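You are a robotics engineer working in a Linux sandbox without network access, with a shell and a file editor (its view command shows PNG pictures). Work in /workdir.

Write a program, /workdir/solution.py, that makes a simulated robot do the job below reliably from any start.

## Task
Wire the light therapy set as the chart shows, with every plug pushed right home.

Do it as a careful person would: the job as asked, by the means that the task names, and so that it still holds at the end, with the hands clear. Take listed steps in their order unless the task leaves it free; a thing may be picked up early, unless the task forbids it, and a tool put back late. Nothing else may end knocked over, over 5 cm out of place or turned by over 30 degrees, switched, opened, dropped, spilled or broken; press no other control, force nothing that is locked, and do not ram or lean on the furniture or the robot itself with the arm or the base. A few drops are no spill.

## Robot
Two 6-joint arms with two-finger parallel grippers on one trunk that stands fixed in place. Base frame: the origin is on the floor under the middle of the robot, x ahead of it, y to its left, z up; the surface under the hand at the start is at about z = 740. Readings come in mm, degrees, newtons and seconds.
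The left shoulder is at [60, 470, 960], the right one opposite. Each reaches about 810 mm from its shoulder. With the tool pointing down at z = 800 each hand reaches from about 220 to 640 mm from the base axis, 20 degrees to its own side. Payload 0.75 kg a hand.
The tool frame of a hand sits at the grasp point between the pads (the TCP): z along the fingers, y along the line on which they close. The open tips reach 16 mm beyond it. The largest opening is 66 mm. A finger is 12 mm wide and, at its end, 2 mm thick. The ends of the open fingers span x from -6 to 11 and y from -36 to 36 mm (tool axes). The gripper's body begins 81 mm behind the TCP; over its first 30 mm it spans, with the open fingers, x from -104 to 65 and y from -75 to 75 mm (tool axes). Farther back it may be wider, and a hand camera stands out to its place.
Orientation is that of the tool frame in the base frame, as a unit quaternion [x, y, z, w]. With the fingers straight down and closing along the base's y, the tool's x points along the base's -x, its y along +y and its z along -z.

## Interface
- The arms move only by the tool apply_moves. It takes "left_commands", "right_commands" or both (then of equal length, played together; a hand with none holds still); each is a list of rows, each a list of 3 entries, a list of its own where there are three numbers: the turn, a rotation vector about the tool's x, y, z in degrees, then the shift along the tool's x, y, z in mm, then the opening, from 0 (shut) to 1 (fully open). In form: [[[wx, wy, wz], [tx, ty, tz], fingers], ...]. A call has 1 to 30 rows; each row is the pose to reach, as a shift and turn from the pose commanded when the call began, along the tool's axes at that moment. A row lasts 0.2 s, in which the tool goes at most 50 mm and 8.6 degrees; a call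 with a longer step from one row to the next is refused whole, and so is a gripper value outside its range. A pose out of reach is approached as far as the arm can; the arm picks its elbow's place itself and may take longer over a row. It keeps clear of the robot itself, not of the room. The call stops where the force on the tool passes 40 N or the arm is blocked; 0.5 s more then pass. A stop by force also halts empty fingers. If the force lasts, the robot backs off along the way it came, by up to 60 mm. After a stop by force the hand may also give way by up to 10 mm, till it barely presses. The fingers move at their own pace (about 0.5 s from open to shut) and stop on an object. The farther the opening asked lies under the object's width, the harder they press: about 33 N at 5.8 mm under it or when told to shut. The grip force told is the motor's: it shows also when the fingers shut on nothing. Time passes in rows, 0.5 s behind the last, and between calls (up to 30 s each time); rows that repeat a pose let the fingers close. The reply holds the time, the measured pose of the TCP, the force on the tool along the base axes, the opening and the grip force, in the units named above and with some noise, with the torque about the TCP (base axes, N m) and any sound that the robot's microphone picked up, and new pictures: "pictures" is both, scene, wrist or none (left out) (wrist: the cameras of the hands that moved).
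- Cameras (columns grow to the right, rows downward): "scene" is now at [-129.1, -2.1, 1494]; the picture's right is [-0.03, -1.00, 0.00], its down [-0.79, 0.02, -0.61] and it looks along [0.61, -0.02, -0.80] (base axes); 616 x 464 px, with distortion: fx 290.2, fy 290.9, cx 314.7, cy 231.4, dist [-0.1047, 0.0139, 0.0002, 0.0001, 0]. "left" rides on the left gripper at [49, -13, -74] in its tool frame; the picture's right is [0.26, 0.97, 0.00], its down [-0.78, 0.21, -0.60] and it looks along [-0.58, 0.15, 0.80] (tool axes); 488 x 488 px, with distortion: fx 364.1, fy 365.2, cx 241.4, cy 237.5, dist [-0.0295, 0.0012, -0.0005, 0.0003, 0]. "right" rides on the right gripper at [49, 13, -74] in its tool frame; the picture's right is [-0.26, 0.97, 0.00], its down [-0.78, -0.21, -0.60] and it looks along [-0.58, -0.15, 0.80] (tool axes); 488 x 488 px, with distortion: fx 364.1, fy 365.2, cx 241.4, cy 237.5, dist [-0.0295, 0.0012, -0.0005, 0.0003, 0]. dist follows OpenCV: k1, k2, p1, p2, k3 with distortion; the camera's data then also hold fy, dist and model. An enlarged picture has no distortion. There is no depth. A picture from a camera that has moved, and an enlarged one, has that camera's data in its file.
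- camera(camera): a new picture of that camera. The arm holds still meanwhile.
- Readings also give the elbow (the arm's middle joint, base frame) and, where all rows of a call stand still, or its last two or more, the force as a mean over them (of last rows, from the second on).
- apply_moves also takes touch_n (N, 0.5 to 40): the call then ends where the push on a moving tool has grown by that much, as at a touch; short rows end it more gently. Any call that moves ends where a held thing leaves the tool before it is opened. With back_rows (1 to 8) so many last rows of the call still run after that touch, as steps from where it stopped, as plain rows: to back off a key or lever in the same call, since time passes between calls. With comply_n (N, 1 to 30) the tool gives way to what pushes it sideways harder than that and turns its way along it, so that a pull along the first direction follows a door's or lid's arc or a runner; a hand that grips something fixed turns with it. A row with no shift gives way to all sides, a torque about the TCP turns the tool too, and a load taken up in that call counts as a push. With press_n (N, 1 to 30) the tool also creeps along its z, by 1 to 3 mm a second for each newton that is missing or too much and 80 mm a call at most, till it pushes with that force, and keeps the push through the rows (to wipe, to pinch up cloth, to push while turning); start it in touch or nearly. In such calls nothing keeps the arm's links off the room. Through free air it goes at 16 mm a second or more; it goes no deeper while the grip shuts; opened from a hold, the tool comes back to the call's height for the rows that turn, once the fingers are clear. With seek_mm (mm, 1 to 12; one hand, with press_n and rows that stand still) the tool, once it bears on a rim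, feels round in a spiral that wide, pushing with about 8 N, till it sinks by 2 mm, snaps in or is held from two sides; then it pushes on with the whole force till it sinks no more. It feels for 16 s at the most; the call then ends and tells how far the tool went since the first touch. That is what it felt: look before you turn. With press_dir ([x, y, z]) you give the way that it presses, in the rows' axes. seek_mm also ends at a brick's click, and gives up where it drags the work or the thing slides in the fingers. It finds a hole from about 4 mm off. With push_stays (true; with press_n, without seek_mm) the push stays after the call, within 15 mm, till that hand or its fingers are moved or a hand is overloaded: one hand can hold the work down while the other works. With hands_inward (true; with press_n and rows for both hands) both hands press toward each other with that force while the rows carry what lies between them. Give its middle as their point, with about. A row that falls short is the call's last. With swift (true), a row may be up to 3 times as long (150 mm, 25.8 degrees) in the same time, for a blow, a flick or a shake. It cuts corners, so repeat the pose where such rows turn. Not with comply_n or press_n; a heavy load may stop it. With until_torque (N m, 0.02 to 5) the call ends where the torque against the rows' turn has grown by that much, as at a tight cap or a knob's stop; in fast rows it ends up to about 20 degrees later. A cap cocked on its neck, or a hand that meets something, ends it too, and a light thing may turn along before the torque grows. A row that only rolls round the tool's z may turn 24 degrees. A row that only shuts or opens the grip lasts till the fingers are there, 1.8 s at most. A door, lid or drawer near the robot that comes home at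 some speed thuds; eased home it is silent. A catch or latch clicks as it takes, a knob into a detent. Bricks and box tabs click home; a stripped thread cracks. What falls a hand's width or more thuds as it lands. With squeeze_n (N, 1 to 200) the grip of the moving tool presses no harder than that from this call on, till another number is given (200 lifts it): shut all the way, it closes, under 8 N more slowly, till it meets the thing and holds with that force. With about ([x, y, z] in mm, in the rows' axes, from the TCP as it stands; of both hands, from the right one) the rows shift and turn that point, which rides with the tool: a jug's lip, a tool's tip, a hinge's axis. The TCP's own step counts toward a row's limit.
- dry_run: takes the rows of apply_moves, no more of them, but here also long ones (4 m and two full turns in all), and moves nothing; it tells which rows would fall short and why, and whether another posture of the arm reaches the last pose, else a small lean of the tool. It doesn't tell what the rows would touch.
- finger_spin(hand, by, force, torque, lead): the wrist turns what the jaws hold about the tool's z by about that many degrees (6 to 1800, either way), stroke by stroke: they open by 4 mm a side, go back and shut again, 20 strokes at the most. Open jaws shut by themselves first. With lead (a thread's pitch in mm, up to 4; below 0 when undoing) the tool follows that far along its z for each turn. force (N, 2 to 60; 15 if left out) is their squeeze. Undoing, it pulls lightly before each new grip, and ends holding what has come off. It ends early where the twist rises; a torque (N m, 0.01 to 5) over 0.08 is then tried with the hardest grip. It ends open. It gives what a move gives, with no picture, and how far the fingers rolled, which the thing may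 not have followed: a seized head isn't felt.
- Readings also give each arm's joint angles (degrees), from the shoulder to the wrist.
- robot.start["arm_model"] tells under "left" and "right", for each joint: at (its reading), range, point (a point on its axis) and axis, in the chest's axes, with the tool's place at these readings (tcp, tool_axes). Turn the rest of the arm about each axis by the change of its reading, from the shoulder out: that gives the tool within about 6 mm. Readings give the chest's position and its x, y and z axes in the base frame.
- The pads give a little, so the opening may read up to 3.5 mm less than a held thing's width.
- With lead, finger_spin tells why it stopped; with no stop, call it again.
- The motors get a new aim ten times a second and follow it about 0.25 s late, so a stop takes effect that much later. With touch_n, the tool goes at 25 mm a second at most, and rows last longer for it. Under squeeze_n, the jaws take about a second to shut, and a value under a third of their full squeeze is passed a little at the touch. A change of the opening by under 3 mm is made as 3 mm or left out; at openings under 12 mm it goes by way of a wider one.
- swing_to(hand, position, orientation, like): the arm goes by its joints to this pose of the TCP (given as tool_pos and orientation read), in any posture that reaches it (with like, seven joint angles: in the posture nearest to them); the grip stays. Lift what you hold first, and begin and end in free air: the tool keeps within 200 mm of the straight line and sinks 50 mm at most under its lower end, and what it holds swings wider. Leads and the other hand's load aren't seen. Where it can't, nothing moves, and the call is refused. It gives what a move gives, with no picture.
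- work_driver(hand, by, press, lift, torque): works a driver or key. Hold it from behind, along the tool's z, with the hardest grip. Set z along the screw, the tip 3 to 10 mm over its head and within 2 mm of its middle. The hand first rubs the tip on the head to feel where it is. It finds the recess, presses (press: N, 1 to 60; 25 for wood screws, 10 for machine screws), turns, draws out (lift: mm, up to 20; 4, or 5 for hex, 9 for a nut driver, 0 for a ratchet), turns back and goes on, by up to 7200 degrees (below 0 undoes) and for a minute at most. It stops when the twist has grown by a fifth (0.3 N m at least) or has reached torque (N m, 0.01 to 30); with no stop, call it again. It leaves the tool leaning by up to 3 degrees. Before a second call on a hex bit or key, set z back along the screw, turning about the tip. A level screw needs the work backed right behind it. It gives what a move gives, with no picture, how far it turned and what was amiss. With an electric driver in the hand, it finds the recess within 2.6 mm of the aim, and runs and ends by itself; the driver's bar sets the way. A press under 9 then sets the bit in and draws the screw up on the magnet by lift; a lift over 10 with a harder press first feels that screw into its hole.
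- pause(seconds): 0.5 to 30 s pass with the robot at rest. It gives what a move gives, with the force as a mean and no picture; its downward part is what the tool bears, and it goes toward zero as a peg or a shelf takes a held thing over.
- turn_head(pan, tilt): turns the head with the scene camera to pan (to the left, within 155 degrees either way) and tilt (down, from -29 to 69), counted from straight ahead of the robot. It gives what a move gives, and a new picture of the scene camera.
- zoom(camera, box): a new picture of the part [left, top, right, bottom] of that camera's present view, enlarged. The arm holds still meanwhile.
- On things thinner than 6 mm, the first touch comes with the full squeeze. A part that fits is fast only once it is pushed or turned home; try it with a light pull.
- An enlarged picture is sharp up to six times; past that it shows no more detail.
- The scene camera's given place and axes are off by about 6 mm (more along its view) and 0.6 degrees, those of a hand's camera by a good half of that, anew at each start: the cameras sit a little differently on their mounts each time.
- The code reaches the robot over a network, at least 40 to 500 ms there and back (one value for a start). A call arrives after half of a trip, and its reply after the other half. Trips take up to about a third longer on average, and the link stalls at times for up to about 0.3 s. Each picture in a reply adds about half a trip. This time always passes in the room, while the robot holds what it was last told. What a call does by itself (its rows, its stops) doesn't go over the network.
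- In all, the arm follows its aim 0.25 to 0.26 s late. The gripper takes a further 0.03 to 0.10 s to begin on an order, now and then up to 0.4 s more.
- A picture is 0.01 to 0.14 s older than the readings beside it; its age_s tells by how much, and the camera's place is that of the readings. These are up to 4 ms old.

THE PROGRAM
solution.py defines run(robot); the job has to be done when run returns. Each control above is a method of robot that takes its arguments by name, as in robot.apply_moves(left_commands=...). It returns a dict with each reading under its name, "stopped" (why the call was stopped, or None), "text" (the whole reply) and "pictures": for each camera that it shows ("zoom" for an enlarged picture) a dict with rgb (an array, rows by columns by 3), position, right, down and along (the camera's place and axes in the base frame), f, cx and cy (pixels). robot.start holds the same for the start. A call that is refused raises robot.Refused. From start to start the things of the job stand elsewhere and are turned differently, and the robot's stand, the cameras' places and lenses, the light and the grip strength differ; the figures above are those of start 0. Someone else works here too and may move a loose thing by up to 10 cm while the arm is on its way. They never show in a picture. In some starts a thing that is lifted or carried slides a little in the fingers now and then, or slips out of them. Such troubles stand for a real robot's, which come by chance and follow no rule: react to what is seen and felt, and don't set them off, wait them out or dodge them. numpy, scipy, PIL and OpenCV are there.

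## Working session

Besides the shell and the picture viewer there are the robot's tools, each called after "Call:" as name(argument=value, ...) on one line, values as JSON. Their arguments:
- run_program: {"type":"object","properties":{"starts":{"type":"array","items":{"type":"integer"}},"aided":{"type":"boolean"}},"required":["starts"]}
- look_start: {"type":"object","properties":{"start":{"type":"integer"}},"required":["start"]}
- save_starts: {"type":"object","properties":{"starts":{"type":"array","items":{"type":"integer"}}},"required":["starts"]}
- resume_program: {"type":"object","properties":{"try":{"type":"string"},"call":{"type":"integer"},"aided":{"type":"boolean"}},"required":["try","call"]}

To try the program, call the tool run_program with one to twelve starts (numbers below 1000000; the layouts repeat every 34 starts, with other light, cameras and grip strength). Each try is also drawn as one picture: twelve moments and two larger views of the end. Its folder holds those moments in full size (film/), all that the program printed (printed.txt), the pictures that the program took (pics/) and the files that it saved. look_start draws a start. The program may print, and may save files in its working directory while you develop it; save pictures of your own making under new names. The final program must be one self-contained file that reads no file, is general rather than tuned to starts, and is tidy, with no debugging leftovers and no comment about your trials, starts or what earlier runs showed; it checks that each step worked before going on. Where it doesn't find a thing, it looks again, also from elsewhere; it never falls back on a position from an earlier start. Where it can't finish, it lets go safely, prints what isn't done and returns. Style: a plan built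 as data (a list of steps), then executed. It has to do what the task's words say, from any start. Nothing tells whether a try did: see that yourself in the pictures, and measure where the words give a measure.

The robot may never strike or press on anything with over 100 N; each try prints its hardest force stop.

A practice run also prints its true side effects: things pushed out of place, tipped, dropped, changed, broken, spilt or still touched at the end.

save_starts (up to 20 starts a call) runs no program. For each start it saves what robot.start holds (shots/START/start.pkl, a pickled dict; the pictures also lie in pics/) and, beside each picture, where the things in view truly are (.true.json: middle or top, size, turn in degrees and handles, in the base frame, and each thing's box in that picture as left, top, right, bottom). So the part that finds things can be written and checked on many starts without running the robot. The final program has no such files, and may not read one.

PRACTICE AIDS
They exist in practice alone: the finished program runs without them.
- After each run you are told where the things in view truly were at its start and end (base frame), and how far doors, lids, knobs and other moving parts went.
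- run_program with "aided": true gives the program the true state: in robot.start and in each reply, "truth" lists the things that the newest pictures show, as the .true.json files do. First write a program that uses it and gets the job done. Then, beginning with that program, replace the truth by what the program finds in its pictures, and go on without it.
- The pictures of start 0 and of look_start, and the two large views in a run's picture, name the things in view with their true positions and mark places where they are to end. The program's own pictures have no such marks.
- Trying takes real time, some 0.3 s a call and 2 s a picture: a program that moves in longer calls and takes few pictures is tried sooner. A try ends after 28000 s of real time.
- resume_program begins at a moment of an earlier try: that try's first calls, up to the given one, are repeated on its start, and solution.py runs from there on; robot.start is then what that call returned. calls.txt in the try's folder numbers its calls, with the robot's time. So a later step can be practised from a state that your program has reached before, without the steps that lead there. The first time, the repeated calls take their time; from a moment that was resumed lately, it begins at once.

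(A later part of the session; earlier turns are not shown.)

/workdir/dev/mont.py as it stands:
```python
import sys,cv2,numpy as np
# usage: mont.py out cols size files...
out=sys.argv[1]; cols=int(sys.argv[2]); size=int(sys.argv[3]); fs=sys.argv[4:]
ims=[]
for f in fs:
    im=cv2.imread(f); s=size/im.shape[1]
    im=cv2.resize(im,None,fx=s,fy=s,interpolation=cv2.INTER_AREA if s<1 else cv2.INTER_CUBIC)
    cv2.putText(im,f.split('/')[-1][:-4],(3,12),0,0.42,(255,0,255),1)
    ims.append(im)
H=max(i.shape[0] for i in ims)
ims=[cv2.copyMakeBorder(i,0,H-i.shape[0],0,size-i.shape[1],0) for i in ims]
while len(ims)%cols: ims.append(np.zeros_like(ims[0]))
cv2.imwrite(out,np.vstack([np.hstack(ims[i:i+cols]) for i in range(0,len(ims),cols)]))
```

```bash
cd /workdir && sed -n 1,300p src/i_job.py
```

```text
# ---------------------------------------------------------------- plugging in

LIGHT_PUSH, FIRM_PUSH, CORD_SQUEEZE = 3.0, 12.0, 2.5
SEATING_PUSH = 5.0, 6.5  # the least and most that close the last of the gap once a plug has snapped in
MOST_SLIDE = 30.0  # how far pushes may slide a device in all


class Plugging:
    """A held plug at its socket. The devices are light and slide before a straight push gets a plug
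    home; rolling the plug to and fro takes up the pin's friction, so that a light push will do."""

    def __init__(self, planner, way, device, colour, held):
        self.planner, self.arm, self.roll, self.device, self.colour, self.held = planner, way.arm, way.roll, device, colour, held
        self.pin, self.snaps = PIN_LENGTH[colour], way.arm.link.snaps

    def socket(self):
        return self.device.socket(self.colour)

    def tool(self, depth, twist=0.0):
        """The tool's pose with the pin's tip so deep in the socket."""
        return rolled(self.socket(), self.roll + twist).ahead(depth - self.pin) * self.held.inverse()

    def tip(self):
        return (self.socket().inverse() * self.arm.pose() * self.held)([self.pin, 0, 0])

    def snapped(self):
        return self.arm.link.snaps > self.snaps

    def show(self, tag):  # dev
        P = self.socket().inverse() * self.arm.pose() * self.held  # dev
        trace(f"#{_N[0]}", tag, "tip", self.tip(), "tilt", np.degrees(P.R[1:, 0]), "F", (self.device.pose.R.T @ self.arm.value("wrist_force")).round(0), tr(self.arm.link, self.device.name, self.socket().p, self.colour))  # dev

    def hide_hand(self, view):
        self.arm.hide_fingers(view)
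        pin = lathe([(x, HOLE_RADIUS[self.colour] - 0.4) for x in (0, self.pin)], 12)
        for points in [pin] + [points for points, _ in plug_model(self.colour)]:
            view.hide((view.tool * self.held)(points))
        return view

    def sight(self, reach):
        """From one picture, measure how the plug sits in the fingers and where its socket is; gives the picture."""
        arm, colour, socket, (body, sleeve) = self.arm, self.colour, self.socket(), plug_model(self.colour)
        if arm.value("width") < 9:
            raise Setback(f"the {colour} plug has slipped out of the fingers")
        view = arm.look(np.vstack([(arm.pose() * self.held)(sleeve[0]), socket(ring(0, DISC_RADIUS + reach / 5))]))
        arm.hide_fingers(view, both=False)
        sigma = (3, 1, 2, 8, 4, 0.5)
        starts = [match_plug(view, colour, view.tool * self.held.ahead(shift), sigma, 30).pose for shift in (0, -7, 7)]
        fit = max((Match(view, [(body[0], EITHER), sleeve], start, sigma, (4, 3, 2, 2), solid=True) for start in starts),
                  key=Match.support)
        held = upright(view.tool.inverse() * fit.pose, np.cross(view.tool.R.T @ fit.pose.R[:, 0], [0, 1, 0]))
        trace("sight plug", round(fit.share(0), 2), round(fit.share(1), 2), (self.held.inverse() * held).vector())
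        if fit.share(0) < 0.3:
            save(view, [fit])  # dev
            raise Setback(f"the {colour} plug has shifted in the fingers")
        self.held, marks = held, socket_model(colour)
        start = slide(self.hide_hand(view), marks, socket, reach)
        match = Match(view, marks, start, (2, 3, 3, 0.01, 0.01, 0.01), (8, 5, 3, 2, 2), prior=socket)
        trace("sight socket", [round(float(match.share(k)), 2) for k in range(3)], (socket.inverse() * match.pose).p)
        save(view, [fit, match])  # dev
        if match.share() < 0.3:
            raise Setback(f"the {self.device.name}'s socket is not where it was")
        self.device.pose = self.device.pose.moved(match.pose.p - socket.p)
        if self.planner.effort(arm, [self.tool(self.pin)], 15) == math.inf:
            raise Setback(f"the {colour} plug can't be pushed home as it is now held")
        return view

    def twist(self, push):
        """Roll the plug to one side, to the other and back under a steady push; gives how far it went."""
        depth, socket = self.tip()[0], self.socket()
        limits = [side * next((twist for twist in np.arange(TWIST, 6, -2) if self.planner.effort(
            self.arm, [self.tool(min(depth, self.pin), side * twist)], 15) < math.inf), 6) for side in (1, -1)]
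        twists = np.interp(np.arange(1, 17), [0, 4, 12, 16], [0, *limits, 0])
        self.arm.follow([self.tool(depth + np.sign(push), twist) for twist in twists], push=(socket.R[:, 0] * push, socket.p))
        self.show(f"F={push} {limits[0]:.0f} {limits[1]:.0f}")  # dev
        return self.tip()[0] - depth

    def shed(self):
        """Draw back and up with the pin pointing down, so that a cord that hangs on it slides off."""
        start, socket = self.tool(-55).moved([0, 0, 25]), self.socket()
        place = socket([-self.pin - 110, 0, 65])
        tools = [Pose.level(place, socket.yaw + yaw) * Pose(turn([0, tilt, 0])) * self.held.inverse()
                 for tilt in (70, 55, 40, 25) for yaw in (-30 * self.arm.side, 0, 30 * self.arm.side)]
        tipped = next((tool for tool in tools if self.planner.effort(self.arm, [start.toward(tool, 0.5), tool], 15) < 6), start)
        trace("shed", tipped.p, np.degrees(np.arcsin((tipped * self.held).R[2, 0])), (tipped * self.held).yaw)
        for tool in (start, tipped, start):
            self.arm.go(tool, 15, learn=False)
            self.arm.look()  # dev

    def approach(self):
        """Bring the pin close before its socket, with no other cord on it that would be caught in the gap."""
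        for sheds in range(3):
            self.arm.go(self.tool(-42).moved([0, 0, 7]), 10)
            view = self.sight(45)
            if sheds == 2 or not cord_over_pin(view, self.colour, view.tool * self.held):
                break
            self.shed()
        self.arm.go(self.tool(-26), 8)
        self.arm.go(self.tool(-19))
        self.sight(20)

    def start_pin(self):
        """From before the socket, line the pin up with it and get it started."""
        for aside in ((0, 0), (0, 0), (0, -1.3), (0, 1.3), (1.3, 0), (-1.3, 0)):
            self.approach()
            self.device.pose = self.device.pose.ahead(0, *aside)
            for depth in (-13, -8, -4):
                self.arm.go(self.tool(depth))
                self.show(f"at {depth}")  # dev
            self.arm.go(self.tool(2), learn=False)
            self.show("poke")  # dev
            for push in (LIGHT_PUSH - 1, LIGHT_PUSH, LIGHT_PUSH + 1):
                self.twist(push)
                if self.tip()[0] > 4:
                    self.device.entered.add(self.colour)
                    return
            self.twist(-LIGHT_PUSH - 1)
        raise Setback(f"the {self.colour} pin did not find the {self.device.name}'s socket")

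    def start_afresh(self):
        """Twist out a plug that something keeps from going home, shed what is on its pin and start it anew."""
        for pull in np.linspace(LIGHT_PUSH + 1, LIGHT_PUSH + 3, 16):
            self.twist(-pull)
            if self.tip()[0] < -2:
                self.device.entered.discard(self.colour)
                self.arm.go(self.tool(-25), 10, learn=False)
                self.shed()
                self.start_pin()
                return

    def watch(self):
        """How far behind its supposed place the device is seen to stand, past the fingers."""
        view = self.hide_hand(self.arm.look())
        match = Match(view, self.device.model, self.device.pose, (5, 1.5, 1, 0.2, 0.2, 1), (20, 14, 8, 4, 3, 2))
        trace("watch", round(match.share(), 2), (self.socket().inverse() * match.pose.ahead(*self.device.place(self.colour))).vector())
        save(view, [match])  # dev
        return self.socket().inverse()(match.pose(self.device.place(self.colour)))[0] if match.share() > 0.28 else 0.0

    def push_home(self):
        """Twist on, with no more push than keeps the plug going and the device still, till it is right home."""
        push, most, start, behind, depths = LIGHT_PUSH + 1, FIRM_PUSH, self.device.pose, self.watch(), []
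        for count in range(60):
            if self.snapped():
                break
            if push > 5 and count % 2 == 0 and (slid := self.watch()) > 2.5:
                behind, most = behind + slid, max(push - 1, LIGHT_PUSH + 2)
            _, aside, above = start.inverse()(self.device.pose([0, *self.tip()[1:] / 2]))
            self.device.pose = start.ahead(behind, aside, np.clip(above, -2, 2))
            depths.append(self.tip()[0])
            stalled = push >= most and len(depths) > 8 and depths[-1] < depths[-8] + 1
            if stalled or depths[-1] > self.pin + 10 or self.device.slid + behind > MOST_SLIDE:
                break
            went = self.twist(min(push, most))
            push = np.clip(push + (1.0 if went < 0.4 else 0.5 if went < 1.1 else 0 if went < 4 else -0.5), LIGHT_PUSH, most)
        if self.snapped():
            self.twist(np.clip(min(push + 0.5, most), *SEATING_PUSH))


# ---------------------------------------------------------------- the job

HOME_GAP = 3.0  # a plug that seems to stand out by more than this isn't home
IN_HAND_VIEW = (4, 4, 2, 0.5, 0.5, 1.5)  # how far a device may lie from where a hand's camera expects it
SIDE_VIEWS = (0, -20, 20)  # the directions from which a socket is looked at, one after another
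MOST_LIFTS = 3
HELD_BACK = 14.0  # a hand that ends so far beside its aim is being pulled by a cord


class Job:
    def __init__(self, robot):
        self.link, self.bench = Link(robot), Bench()
        self.arms = [Arm(self.link, name) for name in SIDE]
        self.planner = Planner(self.arms, self.bench)
        self.scene, self.head_mount = None, Pose()  # the whole picture of the head's camera, and that camera's offset
        self.carried = None  # for a plug in a hand: how it is held, and where it can be put back
        self.handled, self.snags, self.setbacks = set(), [], 0
        self.tries = Counter()  # how often, in this step, the plug was ferried, uncovered, held back and pushed

    # -- getting about

    def route(self, arm, goal, step):
        """The poses along the lowest arch to a goal that clears the devices."""
        line = arm.line(goal, step)
        ends = min(self.planner.clearance(pose, arm.opening) for pose in (arm.pose(), goal))
        for height in (0, 30, 60, 100, 150):
            rises = np.minimum(2.5 * np.sin(np.linspace(0, np.pi, len(line) + 1)[1:]), 1) * height
            poses = [pose.moved(UP * rise) for pose, rise in zip(line, rises)]
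            if min(self.planner.clearance(pose, arm.opening) for pose in poses) >= min(20, ends - 1):
                break
        return poses

    def travel(self, arm, goal, step=35.0):
        arm.follow(self.route(arm, goal, step))

    def carry(self, arm, colour, goal):
        """Travel with a plug, feeling after each step whether a cord holds the hand back.
        If one does, go back a little and choose a spot there at which to lay the plug down."""
        held, place = self.carried
        poses = [arm.pose()] + self.route(arm, goal, 20)
        for count, pose in enumerate(poses[1:], 1):
            arm.follow([pose], learn=False)
            trace("carry", count, pose.p, pose.p - arm.pose().p)
            if norm((pose.p - arm.pose().p)[:2]) > HELD_BACK + 6 * self.tries["held back"]:
                arm.follow(poses[:count][:-4:-1], learn=False)
                self.tries["held back"] += 1
                self.carried = held, self.planner.spot_under(arm, colour, held) or place
                raise Setback(f"a cord holds the {colour} plug back")

    def park(self, arm):
        rest = Pose(p=[250, 380 * arm.side, 1050]) * hand_frame(0)
        if norm(arm.pose().p - rest.p) > 40:
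            if arm.pose().p[2] < TABLE + 90:
                arm.go(arm.pose().moved([0, 0, 50]), learn=False)
            arm.opening = FULL_OPENING
            self.travel(arm, rest, 42)
        if not arm.aim_known:
            arm.swing(rest)

    def withdraw(self):
        for arm in self.arms:
            self.park(arm)
        return True

    # -- looking

    def look_from(self, arm, tool, opening=FULL_OPENING):
        """A picture from one open hand, with the other out of its way."""
        self.park(next(other for other in self.arms if other is not arm))
        arm.opening = opening
        self.travel(arm, tool)
        return arm.hide_fingers(arm.look())

    def scan(self):
        """Pictures of the whole table from the hands, high above it."""
        views = [self.look_from(*self.planner.vantage([arm], [x, y * arm.side, TABLE], -20 * arm.side, (-15, -5, 5), 320))
                 for arm in self.arms for x, y in ((350, 300), (530, 300), (510, 70), (350, 70))]
        self.withdraw()
        return views

    def survey(self):
        """With both arms out of the way, look the table over and bring the devices' places up to date."""
        self.withdraw()
        self.scene = self.scene or View(self.link.call("turn_head", pan=0, tilt=50)["pictures"]["scene"])
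        boxes = [self.scene.box_round([(x, y + aside, z) for x, z in ((225, TABLE), (700, TABLE + 150)) for aside in (-170, 170)], 220)
                 for y in (370, 0, -370)]
        views = [View(self.link.call("zoom", camera="scene", box=box)["pictures"]["zoom"]) for box in boxes]
        for view in views:
            view.camera = view.camera * self.head_mount
        missing = self.bench.locate(views) and self.bench.locate(views + self.scan())
        if missing:
            raise Setback(f"the {' and the '.join(missing)} can't be found")
        self.bench.views = [self.bench.masked(view) for view in views]
        return True

    def calibrate(self):
        """Calibrate each arm on the controller and on the device at its end of the table, and
        the head's camera on all three; gives whether they stood still meanwhile."""
        self.survey()
        devices = [self.bench.devices[name] for name in ("controller", "power pack", "timer")]
        calibration = Calibration(self.arms, self.scene.camera, devices)
        for arm, outer in zip(self.arms, (1, 2)):
            for index, stances in ((0, CONTROLLER_STANCES), (outer, OUTER_STANCES)):
                for yaw, pitch, roll, distance in stances:
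                    place = calibration.places[index]
                    target = place([0, 0 if index else 30 * arm.side, 45])
                    tools = [facing(target, place.yaw + (yaw - more) * arm.side, pitch + more / 3, roll * arm.side, distance)
                             for more in (0, 15, 30, -15)]
                    tools = [tool for tool in tools if arm.strain(tool) < 4 and self.planner.clearance(tool, FULL_OPENING) > 25]
                    if tools:
                        self.travel(arm, tools[0])
                        calibration.add(arm, index)
            self.park(arm)
        self.survey()
        if min(map(len, calibration.sights.values())) < 4 or any(
                norm((place.inverse() * device.pose).vector()) > 4 for place, device in zip(calibration.rough, devices)):
            return False
        self.head_mount = calibration.head_mount
        for device in self.bench.devices.values():
            device.pose = calibration.corrected(device.pose)
        return True

    def inspect(self, arms, device, colour, attempt=0):
        """Look at a socket from close by with an empty hand and note just where its device stands; gives the picture."""
        socket, aside = device.socket(colour), SIDE_VIEWS[(self.setbacks + attempt) % len(SIDE_VIEWS)]
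        pitches = (-15, -5, 5, 15, 25) if colour in device.entered else (15, 25, 5, 35)
        view = self.look_from(*self.planner.vantage(arms, socket.p, socket.yaw + aside, pitches, 190))
        starts = device.pose, settle_on_table(view.camera, slide(view, device.model, device.pose, 25))
        match = max((Match(view, device.model, start, IN_HAND_VIEW, (12, 8, 5, 3, 2, 2), prior=device.pose) for start in starts),
                    key=Match.support)
        trace("inspect", device.name, round(match.share(), 2), (device.pose.inverse() * match.pose).vector(), match.pose.p)
        if match.share() < 0.38:
            save(view, [match])  # dev
            raise Setback(f"the {device.name} is not where it was")
        device.pose = match.pose
        return view

    def stand_out(self, arms, device, colour):
        """How far the plug in a socket stands out; infinite if none is seen in it. A plug
        that doesn't seem to be home is looked at from other sides too."""
```

```bash
cd /workdir && sed -n 300,540p src/i_job.py
```

```text
        that doesn't seem to be home is looked at from other sides too."""
        gaps = [math.inf]
        for attempt in range(len(SIDE_VIEWS)):
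            view, socket = self.inspect(arms, device, colour, attempt), device.socket(colour)
            fit = max((Match(view, plug_model(colour), socket.ahead(-gap), (3, 1, 1, 0.1, 3, 2), (6, 4, 3, 2, 2), solid=True)
                       for gap in np.arange(0, PIN_LENGTH[colour], 3.0)), key=lambda match: match.agree.sum())
            filled = share_of(colour, view, fit.pose([(x, y, 0) for x in range(-34, -10, 2) for y in (-2, 0, 2)]))
            trace("  gap", round(fit.share(), 2), round(filled, 2), (socket.inverse() * fit.pose).vector())
            save(view, [fit])  # dev
            if fit.share() > 0.25 and fit.share() + filled > 0.8:
                gaps.append(-socket.inverse()(fit.pose.p)[0])
            if gaps[-1] < HOME_GAP:
                break
        return min(gaps)

    def find_plugs(self, colour):
        """The loose plugs of a lead. Where the head's camera leaves a doubt, the hands look too."""
        plugs = self.bench.loose_plugs(colour)
        if not plugs or plugs[0][0] < 1.0 or len(self.snags) > 1:
            self.bench.views += [self.bench.masked(view) for view in self.scan()]
            plugs = self.bench.loose_plugs(colour)
        return [pose for _, pose in plugs]

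    # -- handling plugs and cords

    def hover(self, arm, tool):
        """A picture from above a grip."""
        return self.bench.masked(self.look_from(arm, tool.ahead(0, 0, -HOVER), 50))

    def pick(self, arm, colour, plug, pitch):
        """Take up a lying plug; gives its pose in the tool's frame. Till it is held, its place counts as a snag."""
        self.snags.append(plug.p)
        view = self.hover(arm, plug * plug_grip(pitch))
        guesses = [pose for _, pose in spot_plugs(view, colour, plug.p, (55, 55), 1.0)[:3]] + [plug]
        matches = [match_plug(view, colour, pose, (8, 8, 6, 8, 3, 12), 15) for pose in guesses]
        match = max(matches, key=lambda m: m.support() + m.share(0) - norm(m.pose.p - plug.p) / 100)
        trace("hover", [round(float(m.share(0)), 2) for m in matches], [round(m.support(), 2) for m in matches], match.pose.p, (plug.inverse() * upright(match.pose)).vector())
        if match.share(0) < 0.45:
            save(view, [match])  # dev
            raise Setback(f"no {colour} plug is made out where one seemed to lie")
        plug = upright(match.pose)
        if self.tries["uncovered"] < MOST_LIFTS and (other := cord_across(view, colour, plug)):
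            self.tries["uncovered"] += 1
            self.snags.pop()
            self.haul(other, self.planner.holds_to_uncover(other, plug, view))
            raise Setback(f"the {other} cord had to be lifted off the {colour} plug first")
        if self.planner.pick_effort(arm, plug * plug_grip(pitch)) == math.inf or self.bench.room([plug([-14, 0, 0])]) < 0:
            raise Setback(f"the {colour} plug lies out of this grip's reach")
        over_pin = plug([(x, 0, z) for x in range(0, int(PIN_LENGTH[colour]) + 1, 5) for z in (15, 25)])
        roofed = self.bench.room(over_pin) < 8 or cord_over_pin(view, colour, plug, (0, 10, 20))
        arm.opening = PICK_OPENING + 5
        arm.go((plug * plug_grip(pitch)).ahead(0, 0, -22), 15)
        view = arm.hide_fingers(arm.look(plug([[8, 0, 0], [-44, 0, 0]]), 170))
        match = match_plug(view, colour, plug, (4, 4, 3, 8, 2, 5), 40)
        trace("close", round(match.share(0), 2), match.pose.p, (plug.inverse() * upright(match.pose)).vector())
        save(view, [match])  # dev
        if match.share(0) < 0.4:
            raise Setback(f"the {colour} plug has moved")
        held = self.grasp(arm, colour, upright(match.pose), pitch)
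        self.carried = held, arm.pose() * held
        self.handled.add(colour)
        self.snags.clear()
        self.lift(arm, -plug.R[:, 0] * (PIN_LENGTH[colour] + 15) * roofed)
        return held

    def lift(self, arm, back):
        """Raise a plug. One whose pin lies under something is first drawn back, as far as the hand can go."""
        start = arm.pose()
        back = next((part * back for part in (1, 0.7, 0.4)
                     if self.planner.effort(arm, [start.moved(part * back + 11 * UP)], 15) < math.inf), 0 * back)
        trace("lift", back)
        for shift in (11 * UP, back + 11 * UP) * int(back.any()) + (back + 40 * UP,):
            arm.go(start.moved(shift), 10, learn=False)

    def grasp(self, arm, colour, plug, pitch):
        """From just above a plug, come down round it and shut the fingers; gives its pose in the tool's frame."""
        grip = plug_grip(pitch)
        self.descend(arm, plug * grip)
        arm.grip(0)
        held = Pose(grip.inverse().R, arm.pose().inverse()(plug.p) * [1, 0, 1])
        trace("shut", arm.value("width"), held.p - grip.inverse().p)
        if not 11 < arm.value("width") < 16:
            raise Setback(f"the fingers did not shut on the {colour} plug alone")
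        return held

    @staticmethod
    def descend(arm, tool):
        """Come down the last way to a grip, without pressing on anything that lies under the fingers."""
        arm.opening = PICK_OPENING
        for back in (14, 9):
            arm.go(tool.ahead(0, 0, -back), 8)
        for _ in range(3):
            short = tool.inverse()(arm.pose().p)[2]
            if short < -12.5:
                raise Setback("something lies under the fingers")
            arm.go(tool, 4, learn=False)
            trace("down", short, arm.pose().p - tool.p, arm.value("wrist_force"))
            if abs(arm.pose().p[2] - tool.p[2]) < 1.2:
                break

    @staticmethod
    def release(arm):
        arm.follow([arm.pose()], learn=False)
        arm.grip(PICK_OPENING + 5)
        arm.go(arm.pose().ahead(0, 0, -45), 12, learn=False)

    def lay_down(self, arm, held, place, above=0.5):
        tool, self.carried = place * held.inverse(), None
        self.travel(arm, tool.moved([0, 0, 40]), 20)
        arm.go(tool.moved([0, 0, above + 5.5]), 10)
        arm.go(tool.moved([0, 0, above]), learn=False)
        self.release(arm)

    def let_go(self):
        """Open the hands after a setback; a plug that is being carried is first put back."""
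        self.setbacks += 1
        for arm in self.arms:
            if arm.opening == 0 and self.carried and arm.value("width") > 9:
                held, place = self.carried
                with contextlib.suppress(Setback):
                    arm.go((arm.pose() * held).ahead(-25) * held.inverse(), 10, learn=False)
                    self.lay_down(arm, held, place, 4)
            if arm.opening == 0:
                with contextlib.suppress(Setback):
                    self.release(arm)
        self.carried = None

    def haul(self, colour, holds):
        """Shift a lead by its cord, held so lightly that it slips before it pulls on anything."""
        arm, cord, pitch, shift = self.planner.haul(colour, holds)
        trace("haul", arm.name, cord.p, cord.yaw, pitch, shift)
        view = self.hover(arm, cord * cord_grip(pitch))
        seen = [(norm(pose.p - cord.p) + 40 * doubt + abs(wrap(pose.yaw + yaw - cord.yaw)) / 2, pose.turned(yaw))
                for pose, doubt in spot_cords(view, colour, cord.p, (35, 35), 1.0) for yaw in (0, 180)]
        miss, nearest = min(seen, key=lambda pair: pair[0], default=(math.inf, cord))
        tool = nearest.ahead(np.clip(nearest.inverse()(cord.p)[0], -15, 15)) * cord_grip(pitch)
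        trace("cord", miss, tool.p, nearest.yaw)
        if miss > 45 or self.planner.pick_effort(arm, tool) == math.inf:
            raise Setback(f"the {colour} cord can't be taken where it seemed to lie")
        self.descend(arm, tool)
        arm.grip(0, CORD_SQUEEZE)
        trace("cord width", arm.value("width"))
        for part, height in ((0.2, 18), (0.9, 30), (1, 18)):
            arm.go(tool.moved(part * shift + height * UP), 8, learn=False)
        trace("cord width", arm.value("width"))
        self.release(arm)

    def fetch(self, colour, socket, ways, first):
        """A loose plug and the way to take it to a socket. Where there is none, a plug is
        brought to a better place instead, and None is given."""
        plugs = self.find_plugs(colour)
        if colour not in self.handled and not self.snags:
            plugs = sorted(plugs, key=lambda plug: plug.p[0], reverse=first == "far")[:1]
        if any(colour in device.entered for device in self.bench.devices.values()):
            plugs = plugs[:1]
        free = [plug for plug in plugs if sum(norm(plug.p - snag) < 20 for snag in self.snags) < 2]
        if free:
            way, plug = min(((self.planner.best_way(plug, ways), plug) for plug in free), key=lambda pair: pair[0].effort)
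            trace("way", way.effort, way.arm.name, way.pitch, way.roll, plug.p, plug.yaw, "least", ways[0].effort)
            if way.effort < ways[0].effort + 6 + 5 * self.tries["ferried"]:
                return plug, way
            ferry = self.planner.ferry(colour, free, ways)
            if ferry:
                arm, plug, pitch, place = ferry
                trace("ferry", arm.name, plug.p, plug.yaw, pitch, place.p, place.yaw)
                held = self.pick(arm, colour, plug, pitch)
                self.carry(arm, colour, (place * held.inverse()).moved([0, 0, 40]))
                self.lay_down(arm, held, place)
                self.tries["ferried"] += 1
                return None
            if way.effort < math.inf:
                return plug, way
        self.snags.clear()
        if len(self.bench.views) <= 3:
            self.bench.views += [self.bench.masked(view) for view in self.scan()]
        self.haul(colour, self.planner.holds_to_draw(colour, plugs[0] if plugs else None, socket))
        return None

    # -- the steps

    def connect(self, name, colour, first="near"):
        """One round of work on a socket; gives whether its plug is home."""
        device = self.bench.devices[name]
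        self.survey()
        if colour in device.home and self.stand_out(self.arms, device, colour) < HOME_GAP:
            return True
        device.home.discard(colour)
        ways = self.planner.ways_in(device.socket(colour), colour)
        if not ways:
            raise Setback(f"no hand reaches the {name}'s {colour} socket")
        if colour in device.entered:
            way = ways[0]
            gap = self.stand_out([way.arm], device, colour)
            if gap == math.inf:
                device.entered.discard(colour)
                raise Setback(f"the {colour} plug has come out of the {name}")
            plug = rolled(device.socket(colour), way.roll).ahead(-gap)
            way.arm.opening = PICK_OPENING + 5
            self.travel(way.arm, (plug * plug_grip(way.pitch)).ahead(0, 0, -45))
            work = Plugging(self.planner, way, device, colour, self.grasp(way.arm, colour, plug, way.pitch))
            if gap < 3 * CORD_RADIUS and self.tries["pushed"] >= 2:
                self.tries["pushed"] = 0
                work.start_afresh()
        else:
            found = self.fetch(colour, device.socket(colour), ways, first)
            if not found:
                return False
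            plug, way = found
            self.inspect([way.arm], device, colour)
            work = Plugging(self.planner, way, device, colour, self.pick(way.arm, colour, plug, way.pitch))
            self.carry(way.arm, colour, work.tool(-55).moved([0, 0, 35]))
            work.start_pin()
            self.carried = None
        before = device.pose
        self.tries["pushed"] += 1
        work.push_home()
        if work.snapped():
            device.home.add(colour)
        self.release(way.arm)
        gap = self.stand_out([way.arm], device, colour)
        device.slid += before.inverse()(device.pose.p)[0]
        trace("RESULT", name, colour, work.snapped(), gap, tr(self.link, name, device.socket(colour).p, colour))
        if gap < (HOME_GAP if work.snapped() else 0.5):
            device.home.add(colour)
        else:
            device.home.discard(colour)
        return colour in device.home

    def confirm(self, name, colour):
        """See that a plug is still home, and work on it if it isn't; gives whether it is."""
        device = self.bench.devices[name]
        with contextlib.suppress(Setback):
            if colour in device.home and self.stand_out(self.arms, device, colour) < HOME_GAP:
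                return True
        return self.connect(name, colour)
```

```bash
cd /workdir; grep -E "^STEP|survey|SETBACK" runs/031_start80/trace.txt | head -60 | cut -c1-140; cat dev/t42.py; cat dev/t72.py
```

```text
STEP survey () 0 0.0
survey controller 1 (array([547.36, -11.58, 740.  ]), -0.2, np.float64(0.6))
survey blue panel 1 (array([537.94, 196.76, 740.  ]), 19.4, np.float64(0.6))
survey red panel 1 (array([ 541.98, -228.99,  740.  ]), -0.9, np.float64(0.6))
survey timer 1 (array([ 245.77, -179.07,  740.  ]), -0.1, np.float64(0.37))
survey power pack 1 (array([534.82, 357.38, 740.  ]), 20.1, np.float64(0.61))
survey controller 1 (array([547.36, -11.42, 740.  ]), -0.2, np.float64(0.6))
survey blue panel 1 (array([537.94, 196.76, 740.  ]), 19.4, np.float64(0.6))
survey red panel 1 (array([ 541.99, -229.  ,  740.  ]), -0.9, np.float64(0.6))
survey timer 1 (array([ 507.22, -330.5 ,  740.  ]), -5.1, np.float64(0.55))
survey power pack 1 (array([534.82, 357.39, 740.  ]), 20.1, np.float64(0.61))
STEP calibrate () 26 42.5
survey controller 1 (array([547.37, -11.59, 740.  ]), -0.2, np.float64(0.6))
survey blue panel 1 (array([537.99, 196.81, 740.  ]), 19.3, np.float64(0.6))
survey red panel 1 (array([ 541.97, -229.02,  740.  ]), -0.9, np.float64(0.6))
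survey timer 2 (array([ 245.83, -168.44,  740.  ]), -0.2, np.float64(0.36))
survey power pack 1 (array([534.88, 357.41, 740.  ]), 20.1, np.float64(0.61))
survey controller 1 (array([547.37, -11.61, 740.  ]), -0.2, np.float64(0.6))
survey blue panel 1 (array([537.99, 196.81, 740.  ]), 19.3, np.float64(0.6))
survey red panel 1 (array([ 541.97, -229.04,  740.  ]), -0.9, np.float64(0.6))
survey timer 1 (array([ 506.88, -330.78,  740.  ]), -5.2, np.float64(0.55))
survey power pack 1 (array([534.88, 357.41, 740.  ]), 20.1, np.float64(0.61))
survey controller 1 (array([547.36, -11.48, 740.  ]), -0.2, np.float64(0.6))
survey blue panel 1 (array([538.07, 196.76, 740.  ]), 19.4, np.float64(0.61))
survey red panel 1 (array([ 541.97, -229.03,  740.  ]), -0.9, np.float64(0.6))
survey timer 2 (array([ 245.86, -179.22,  740.  ]), -0.1, np.float64(0.36))
survey power pack 1 (array([534.9 , 357.42, 740.  ]), 20.1, np.float64(0.6))
survey controller 1 (array([530.61,  -3.16, 740.  ]), 0.3, np.float64(0.9))
survey blue panel 1 (array([538.07, 196.76, 740.  ]), 19.4, np.float64(0.61))
survey red panel 1 (array([ 541.97, -229.03,  740.  ]), -0.9, np.float64(0.6))
survey timer 2 (array([ 543.71, -342.04,  740.  ]), 3.5, np.float64(0.83))
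survey power pack 1 (array([516.87, 360.49, 740.  ]), 19.9, np.float64(0.82))
STEP calibrate () 110 169.4
survey controller 2 (array([547.37, -11.1 , 740.  ]), -0.2, np.float64(0.61))
survey blue panel 1 (array([538.02, 196.73, 740.  ]), 19.4, np.float64(0.6))
survey red panel 1 (array([ 541.98, -229.01,  740.  ]), -0.9, np.float64(0.6))
survey timer 2 (array([ 559.15, -357.5 ,  740.  ]), 1.6, np.float64(0.56))
survey power pack 2 (array([534.84, 357.38, 740.  ]), 20.1, np.float64(0.6))
survey controller 2 (array([547.37, -11.88, 740.  ]), -0.2, np.float64(0.6))
survey blue panel 1 (array([538.05, 196.82, 740.  ]), 19.3, np.float64(0.61))
survey red panel 1 (array([ 541.97, -229.  ,  740.  ]), -0.9, np.float64(0.6))
survey timer 2 (array([ 559.13, -357.44,  740.  ]), 1.5, np.float64(0.56))
survey power pack 1 (array([534.91, 357.47, 740.  ]), 20.0, np.float64(0.61))
STEP connect ('power pack', 'black', 'far') 158 244.9
survey controller 1 (array([530.76,  -3.05, 740.  ]), -0.0, np.float64(0.91))
survey blue panel 1 (array([520.32, 201.66, 740.  ]), 19.0, np.float64(0.84))
survey red panel 1 (array([ 525.17, -217.16,  740.  ]), -1.3, np.float64(0.85))
survey timer 1 (array([ 543.16, -342.26,  740.  ]), 2.8, np.float64(0.77))
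survey power pack 1 (array([517.16, 360.61, 740.  ]), 19.8, np.float64(0.8))
STEP connect ('controller', 'black', 'far') 213 331.5
survey controller 1 (array([530.77,  -3.06, 740.  ]), -0.0, np.float64(0.91))
survey blue panel 1 (array([520.33, 201.68, 740.  ]), 19.0, np.float64(0.84))
survey red panel 1 (array([ 525.17, -217.16,  740.  ]), -1.3, np.float64(0.85))
survey timer 1 (array([ 543.17, -342.27,  740.  ]), 2.7, np.float64(0.77))
survey power pack 1 (array([517.15, 360.58, 740.  ]), 19.8, np.float64(0.72))
STEP connect ('blue panel', 'blue', 'near') 279 429.1
survey controller 1 (array([530.78,  -3.06, 740.  ]), -0.0, np.float64(0.88))
survey blue panel 1 (array([520.32, 201.69, 740.  ]), 19.0, np.float64(0.84))
survey red panel 1 (array([ 525.17, -217.15,  740.  ]), -1.3, np.float64(0.85))
survey timer 1 (array([ 543.17, -342.27,  740.  ]), 2.8, np.float64(0.77))
"""collect inspect cases: (run, view call, device, colour, entered, home, corrected scene guess)"""
import sys; sys.path.insert(0,'/workdir/dev')
from dv import *
def states(run):
    out={}
    with open(f'/workdir/runs/{run}/states.pkl','rb') as f:
        while True:
            try: n,st=pickle.load(f)
            except EOFError: return out
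            out[n]=st
def setup(run):
    C=calls(run); link=FakeLink(int(run.split('start')[1])%34); arms=[Arm(link,n) for n in SIDE]
    x=pickle.load(open(f'/workdir/dev/cal/{run}.pkl','rb'))
    for arm,p in zip(arms,x[:24].reshape(2,12)): arm.offsets,arm.mount=p[:6],p[6:]
    return C,{a.name:a for a in arms},Pose.small(x[24:30])
def scene_views(run,C,n,hm):
    z=[k for k in range(1,n) if C[k][0]=='zoom' and C[k][1]['camera']=='scene'][-3:]
    vs=[View(pic(run,C,k)) for k in z]
    for v in vs: v.camera=v.camera*hm
    return z[-1],vs
if __name__=='__main__':
  for run in sys.argv[1:]:
    C,A,hm=setup(run); S=states(run); bench=Bench(); cases=[]; lastz=None
    L=open(f'runs/{run}/trace.txt').read().split('\n'); n=0; seen=set()
    for i,l in enumerate(L):
        if l.startswith('STEP'):
            n=int(l.split()[-2]); arg=re.findall(r"'([\w ]+)'",l); st=S[n]
            for k,d in bench.devices.items(): d.entered,d.home=set(st['devices'][k][1]),set(st['devices'][k][2])
        m=re.match(r'\s+leads (\d+)',l)
        if m: n=int(m[1])
        if 'heard: snap' in l and len(arg)>1: bench.devices[arg[0]].entered.add(arg[1]); bench.devices[arg[0]].home.add(arg[1])
        if l.startswith('inspect'):
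            k=n+1; assert C[k][0]=='camera',(run,k,C[k][0])
            d=bench.devices[arg[0]]
            key=(tuple(arg[:2]),tuple(sorted(d.entered)),len(arg))
            if key in seen: continue
            seen.add(key)
            z,vs=scene_views(run,C,k,hm)
            if z!=lastz: bench.locate(vs); lastz=z
            cases.append((k,arg[0],arg[1],set(d.entered),set(d.home),{kk:(dd.pose.R,dd.pose.p) for kk,dd in bench.devices.items()}))
    pickle.dump(cases,open(f'dev/cal/{run}_insp.pkl','wb')); print(run,len(cases),flush=True)
import sys; sys.path.insert(0,'/workdir/dev')
from t42 import *
run='031_start81'; C=calls(run)
import glob
print(sorted(glob.glob(f'runs/{run}/pics/*'))[:12])
for n in (8,29,50,19,21):
    view=View(pic(run,C,n))
    mask = cv2.morphologyEx((tint(view.image, 'yellow') > 0.5).astype(np.uint8), cv2.MORPH_CLOSE, np.ones((3, 3)))
    size = max(round(view.scale() * 6.5), 2)
    mask = cv2.morphologyEx(mask, cv2.MORPH_OPEN, np.ones((size, size)))
    _, _, stats, middles = cv2.connectedComponentsWithStats(mask)
    print(n,size,[(int(stats[k+1,4]),view.on_level(middles[k + 1], TABLE + 30)[:2].round().tolist()) for k in np.argsort(-stats[1:, cv2.CC_STAT_AREA]) if on_table(view.on_level(middles[k + 1], TABLE + 30))])
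```

```bash
cd /workdir && ls runs | tr '\n' ' '; ls runs/031_start80 | head -20; nproc; free -g
```

```text
002_start1 004_start0 005_start0 006_start10 006_start12 006_start27 007_start10 007_start12 008_start12 009_start12 009_start46 010_start12 011_start12 012_start12 013_start12 014_start12 015_start12 016_start1 016_start12 016_start26 017_start26 018_start13 018_start16 018_start18 018_start20 018_start23 018_start25 018_start28 018_start3 018_start33 018_start5 018_start8 018_start9 019_start0 019_start10 019_start11 019_start14 019_start15 019_start17 019_start19 019_start2 019_start21 019_start4 019_start6 019_start7 020_start19 021_start19 022_start19 023_start42 023_start47 023_start54 023_start56 023_start57 023_start58 023_start59 023_start60 023_start63 023_start64 023_start65 023_start66 024_start63 025_start59 026_start35 026_start36 026_start37 026_start38 026_start39 026_start41 026_start43 026_start49 026_start51 026_start61 026_start93 026_start97 027_start93 028_start100 028_start127 028_start40 028_start44 028_start45 028_start53 028_start70 028_start72 028_start75 028_start83 028_start85 028_start88 029_start100 030_start100 031_start117 031_start134 031_start48 031_start50 031_start52 031_start55 031_start62 031_start67 031_start68 031_start80 031_start81 031_start92 calls.pkl
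calls.txt
film
film.png
pics
printed.txt
s0167.jpg
s0193.jpg
s0196.jpg
s0202.jpg
s0213.jpg
s0223.jpg
s0259.jpg
s0262.jpg
s0269.jpg
s0279.jpg
s0287.jpg
s0330.jpg
s0344.jpg
s0347.jpg
2
               total        used        free      shared  buff/cache   available
Mem:               3           0           3           0           0           3
Swap:              0           0           0
```

```bash
cd /workdir && cat dev/dv.py | head -60; cat dev/load.py; python3 dev/mont.py /tmp/m.png 2 616 runs/031_start80/v0008.jpg runs/031_start81/v0008.jpg
```

```text
import sys,re; sys.path.insert(0,'/workdir/dev')
from load import *
globals().update(lib())
import pickle
class FakeLink:
    def __init__(s,start): s.last=pickle.load(open(f'/workdir/shots/{start}/start.pkl','rb'))
def arms12():
    link=FakeLink(12); A={}
    for l in open('/workdir/dev/cal12.txt'):
        n=l.split()[0]; o,m=[eval(x) for x in re.findall(r'\[.*?\]',l)]
        A[n]=Arm(link,n); A[n].offsets=np.array(o); A[n].mount=np.array(m)
    return A
def getview(run,C,n,arm):
    k=n
    while 'left_tool_pos' not in C[k][2]: k-=1
    arm.link.last=C[k][2]
    return arm.view(pic(run,C,n))
def draw(v,m,scale=1,pts=None):
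    im=cv2.resize(v.image[...,::-1].astype(np.uint8),None,fx=scale,fy=scale,interpolation=cv2.INTER_CUBIC)
    for mm in (m if isinstance(m,list) else [m]):
        for p,a in zip(mm.pixels,mm.agree):
            if abs(p).max()<5000: cv2.circle(im,tuple(np.round(((p+.5)*scale-.5)*16).astype(int)),14,(0,255,0) if a>.5 else (255,0,255),-1,cv2.LINE_AA,4)
    for p in (pts if pts is not None else []): cv2.drawMarker(im,tuple(np.round(p*scale).astype(int)),(255,255,0),cv2.MARKER_CROSS,12)
    return im
def sheet(ims,cols,size=380,out='/workdir/dev/m.png'):
    ims=[cv2.resize(i,(size,int(size*i.shape[0]/i.shape[1])),interpolation=cv2.INTER_AREA) for i in ims]
    H=max(i.shape[0] for i in ims); ims=[cv2.copyMakeBorder(i,0,H-i.shape[0],0,0,0) for i in ims]
    while len(ims)%cols: ims.append(np.zeros_like(ims[0]))
    cv2.imwrite(out,np.vstack([np.hstack(ims[i:i+cols]) for i in range(0,len(ims),cols)]))
import pickle,sys,os
def lib(*extra):
    ns={'trace':lambda *a:None,'record':lambda *a:None,'__name__':'lib'}
    import glob
    src=''.join(open(f).read() for f in sorted(glob.glob('/workdir/src/*.py')))
    exec(compile(src,'lib','exec'),ns)
    for e in extra: exec(open(e).read(),ns)
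    ns['np'].set_printoptions(suppress=True,linewidth=220,precision=2)
    return ns
def calls(run):
    out={}
    with open(f'/workdir/runs/{run}/calls.pkl','rb') as f:
        while True:
            try: n,name,args,r=pickle.load(f)
            except EOFError: break
            out[n]=(name,args,r)
    return out
def pic(run,C,n,k=None):
    import cv2
    k=k or list(C[n][2]['pictures'])[0]
    p=dict(C[n][2]['pictures'][k]); p['rgb']=cv2.imread(f'/workdir/runs/{run}/v{n:04d}_{k}.jpg')[...,::-1].copy(); return p[ WARN:0@0.020] global loadsave.cpp:275 findDecoder imread_('runs/031_start80/v0008.jpg'): can't open/read file: check file path/integrity
Traceback (most recent call last):
  File "/workdir/dev/mont.py", line 6, in <module>
    im=cv2.imread(f); s=size/im.shape[1]
                             ^^^^^^^^
AttributeError: 'NoneType' object has no attribute 'shape'
```

View /tmp/m.png

```text
The path /tmp/m.png does not exist. Please provide a valid path.
```

```bash
cd /workdir && python3 dev/mont.py /tmp/m.png 2 616 runs/031_start80/v0008_zoom.jpg runs/031_start81/v0008_zoom.jpg
```

```text
(no output)
```

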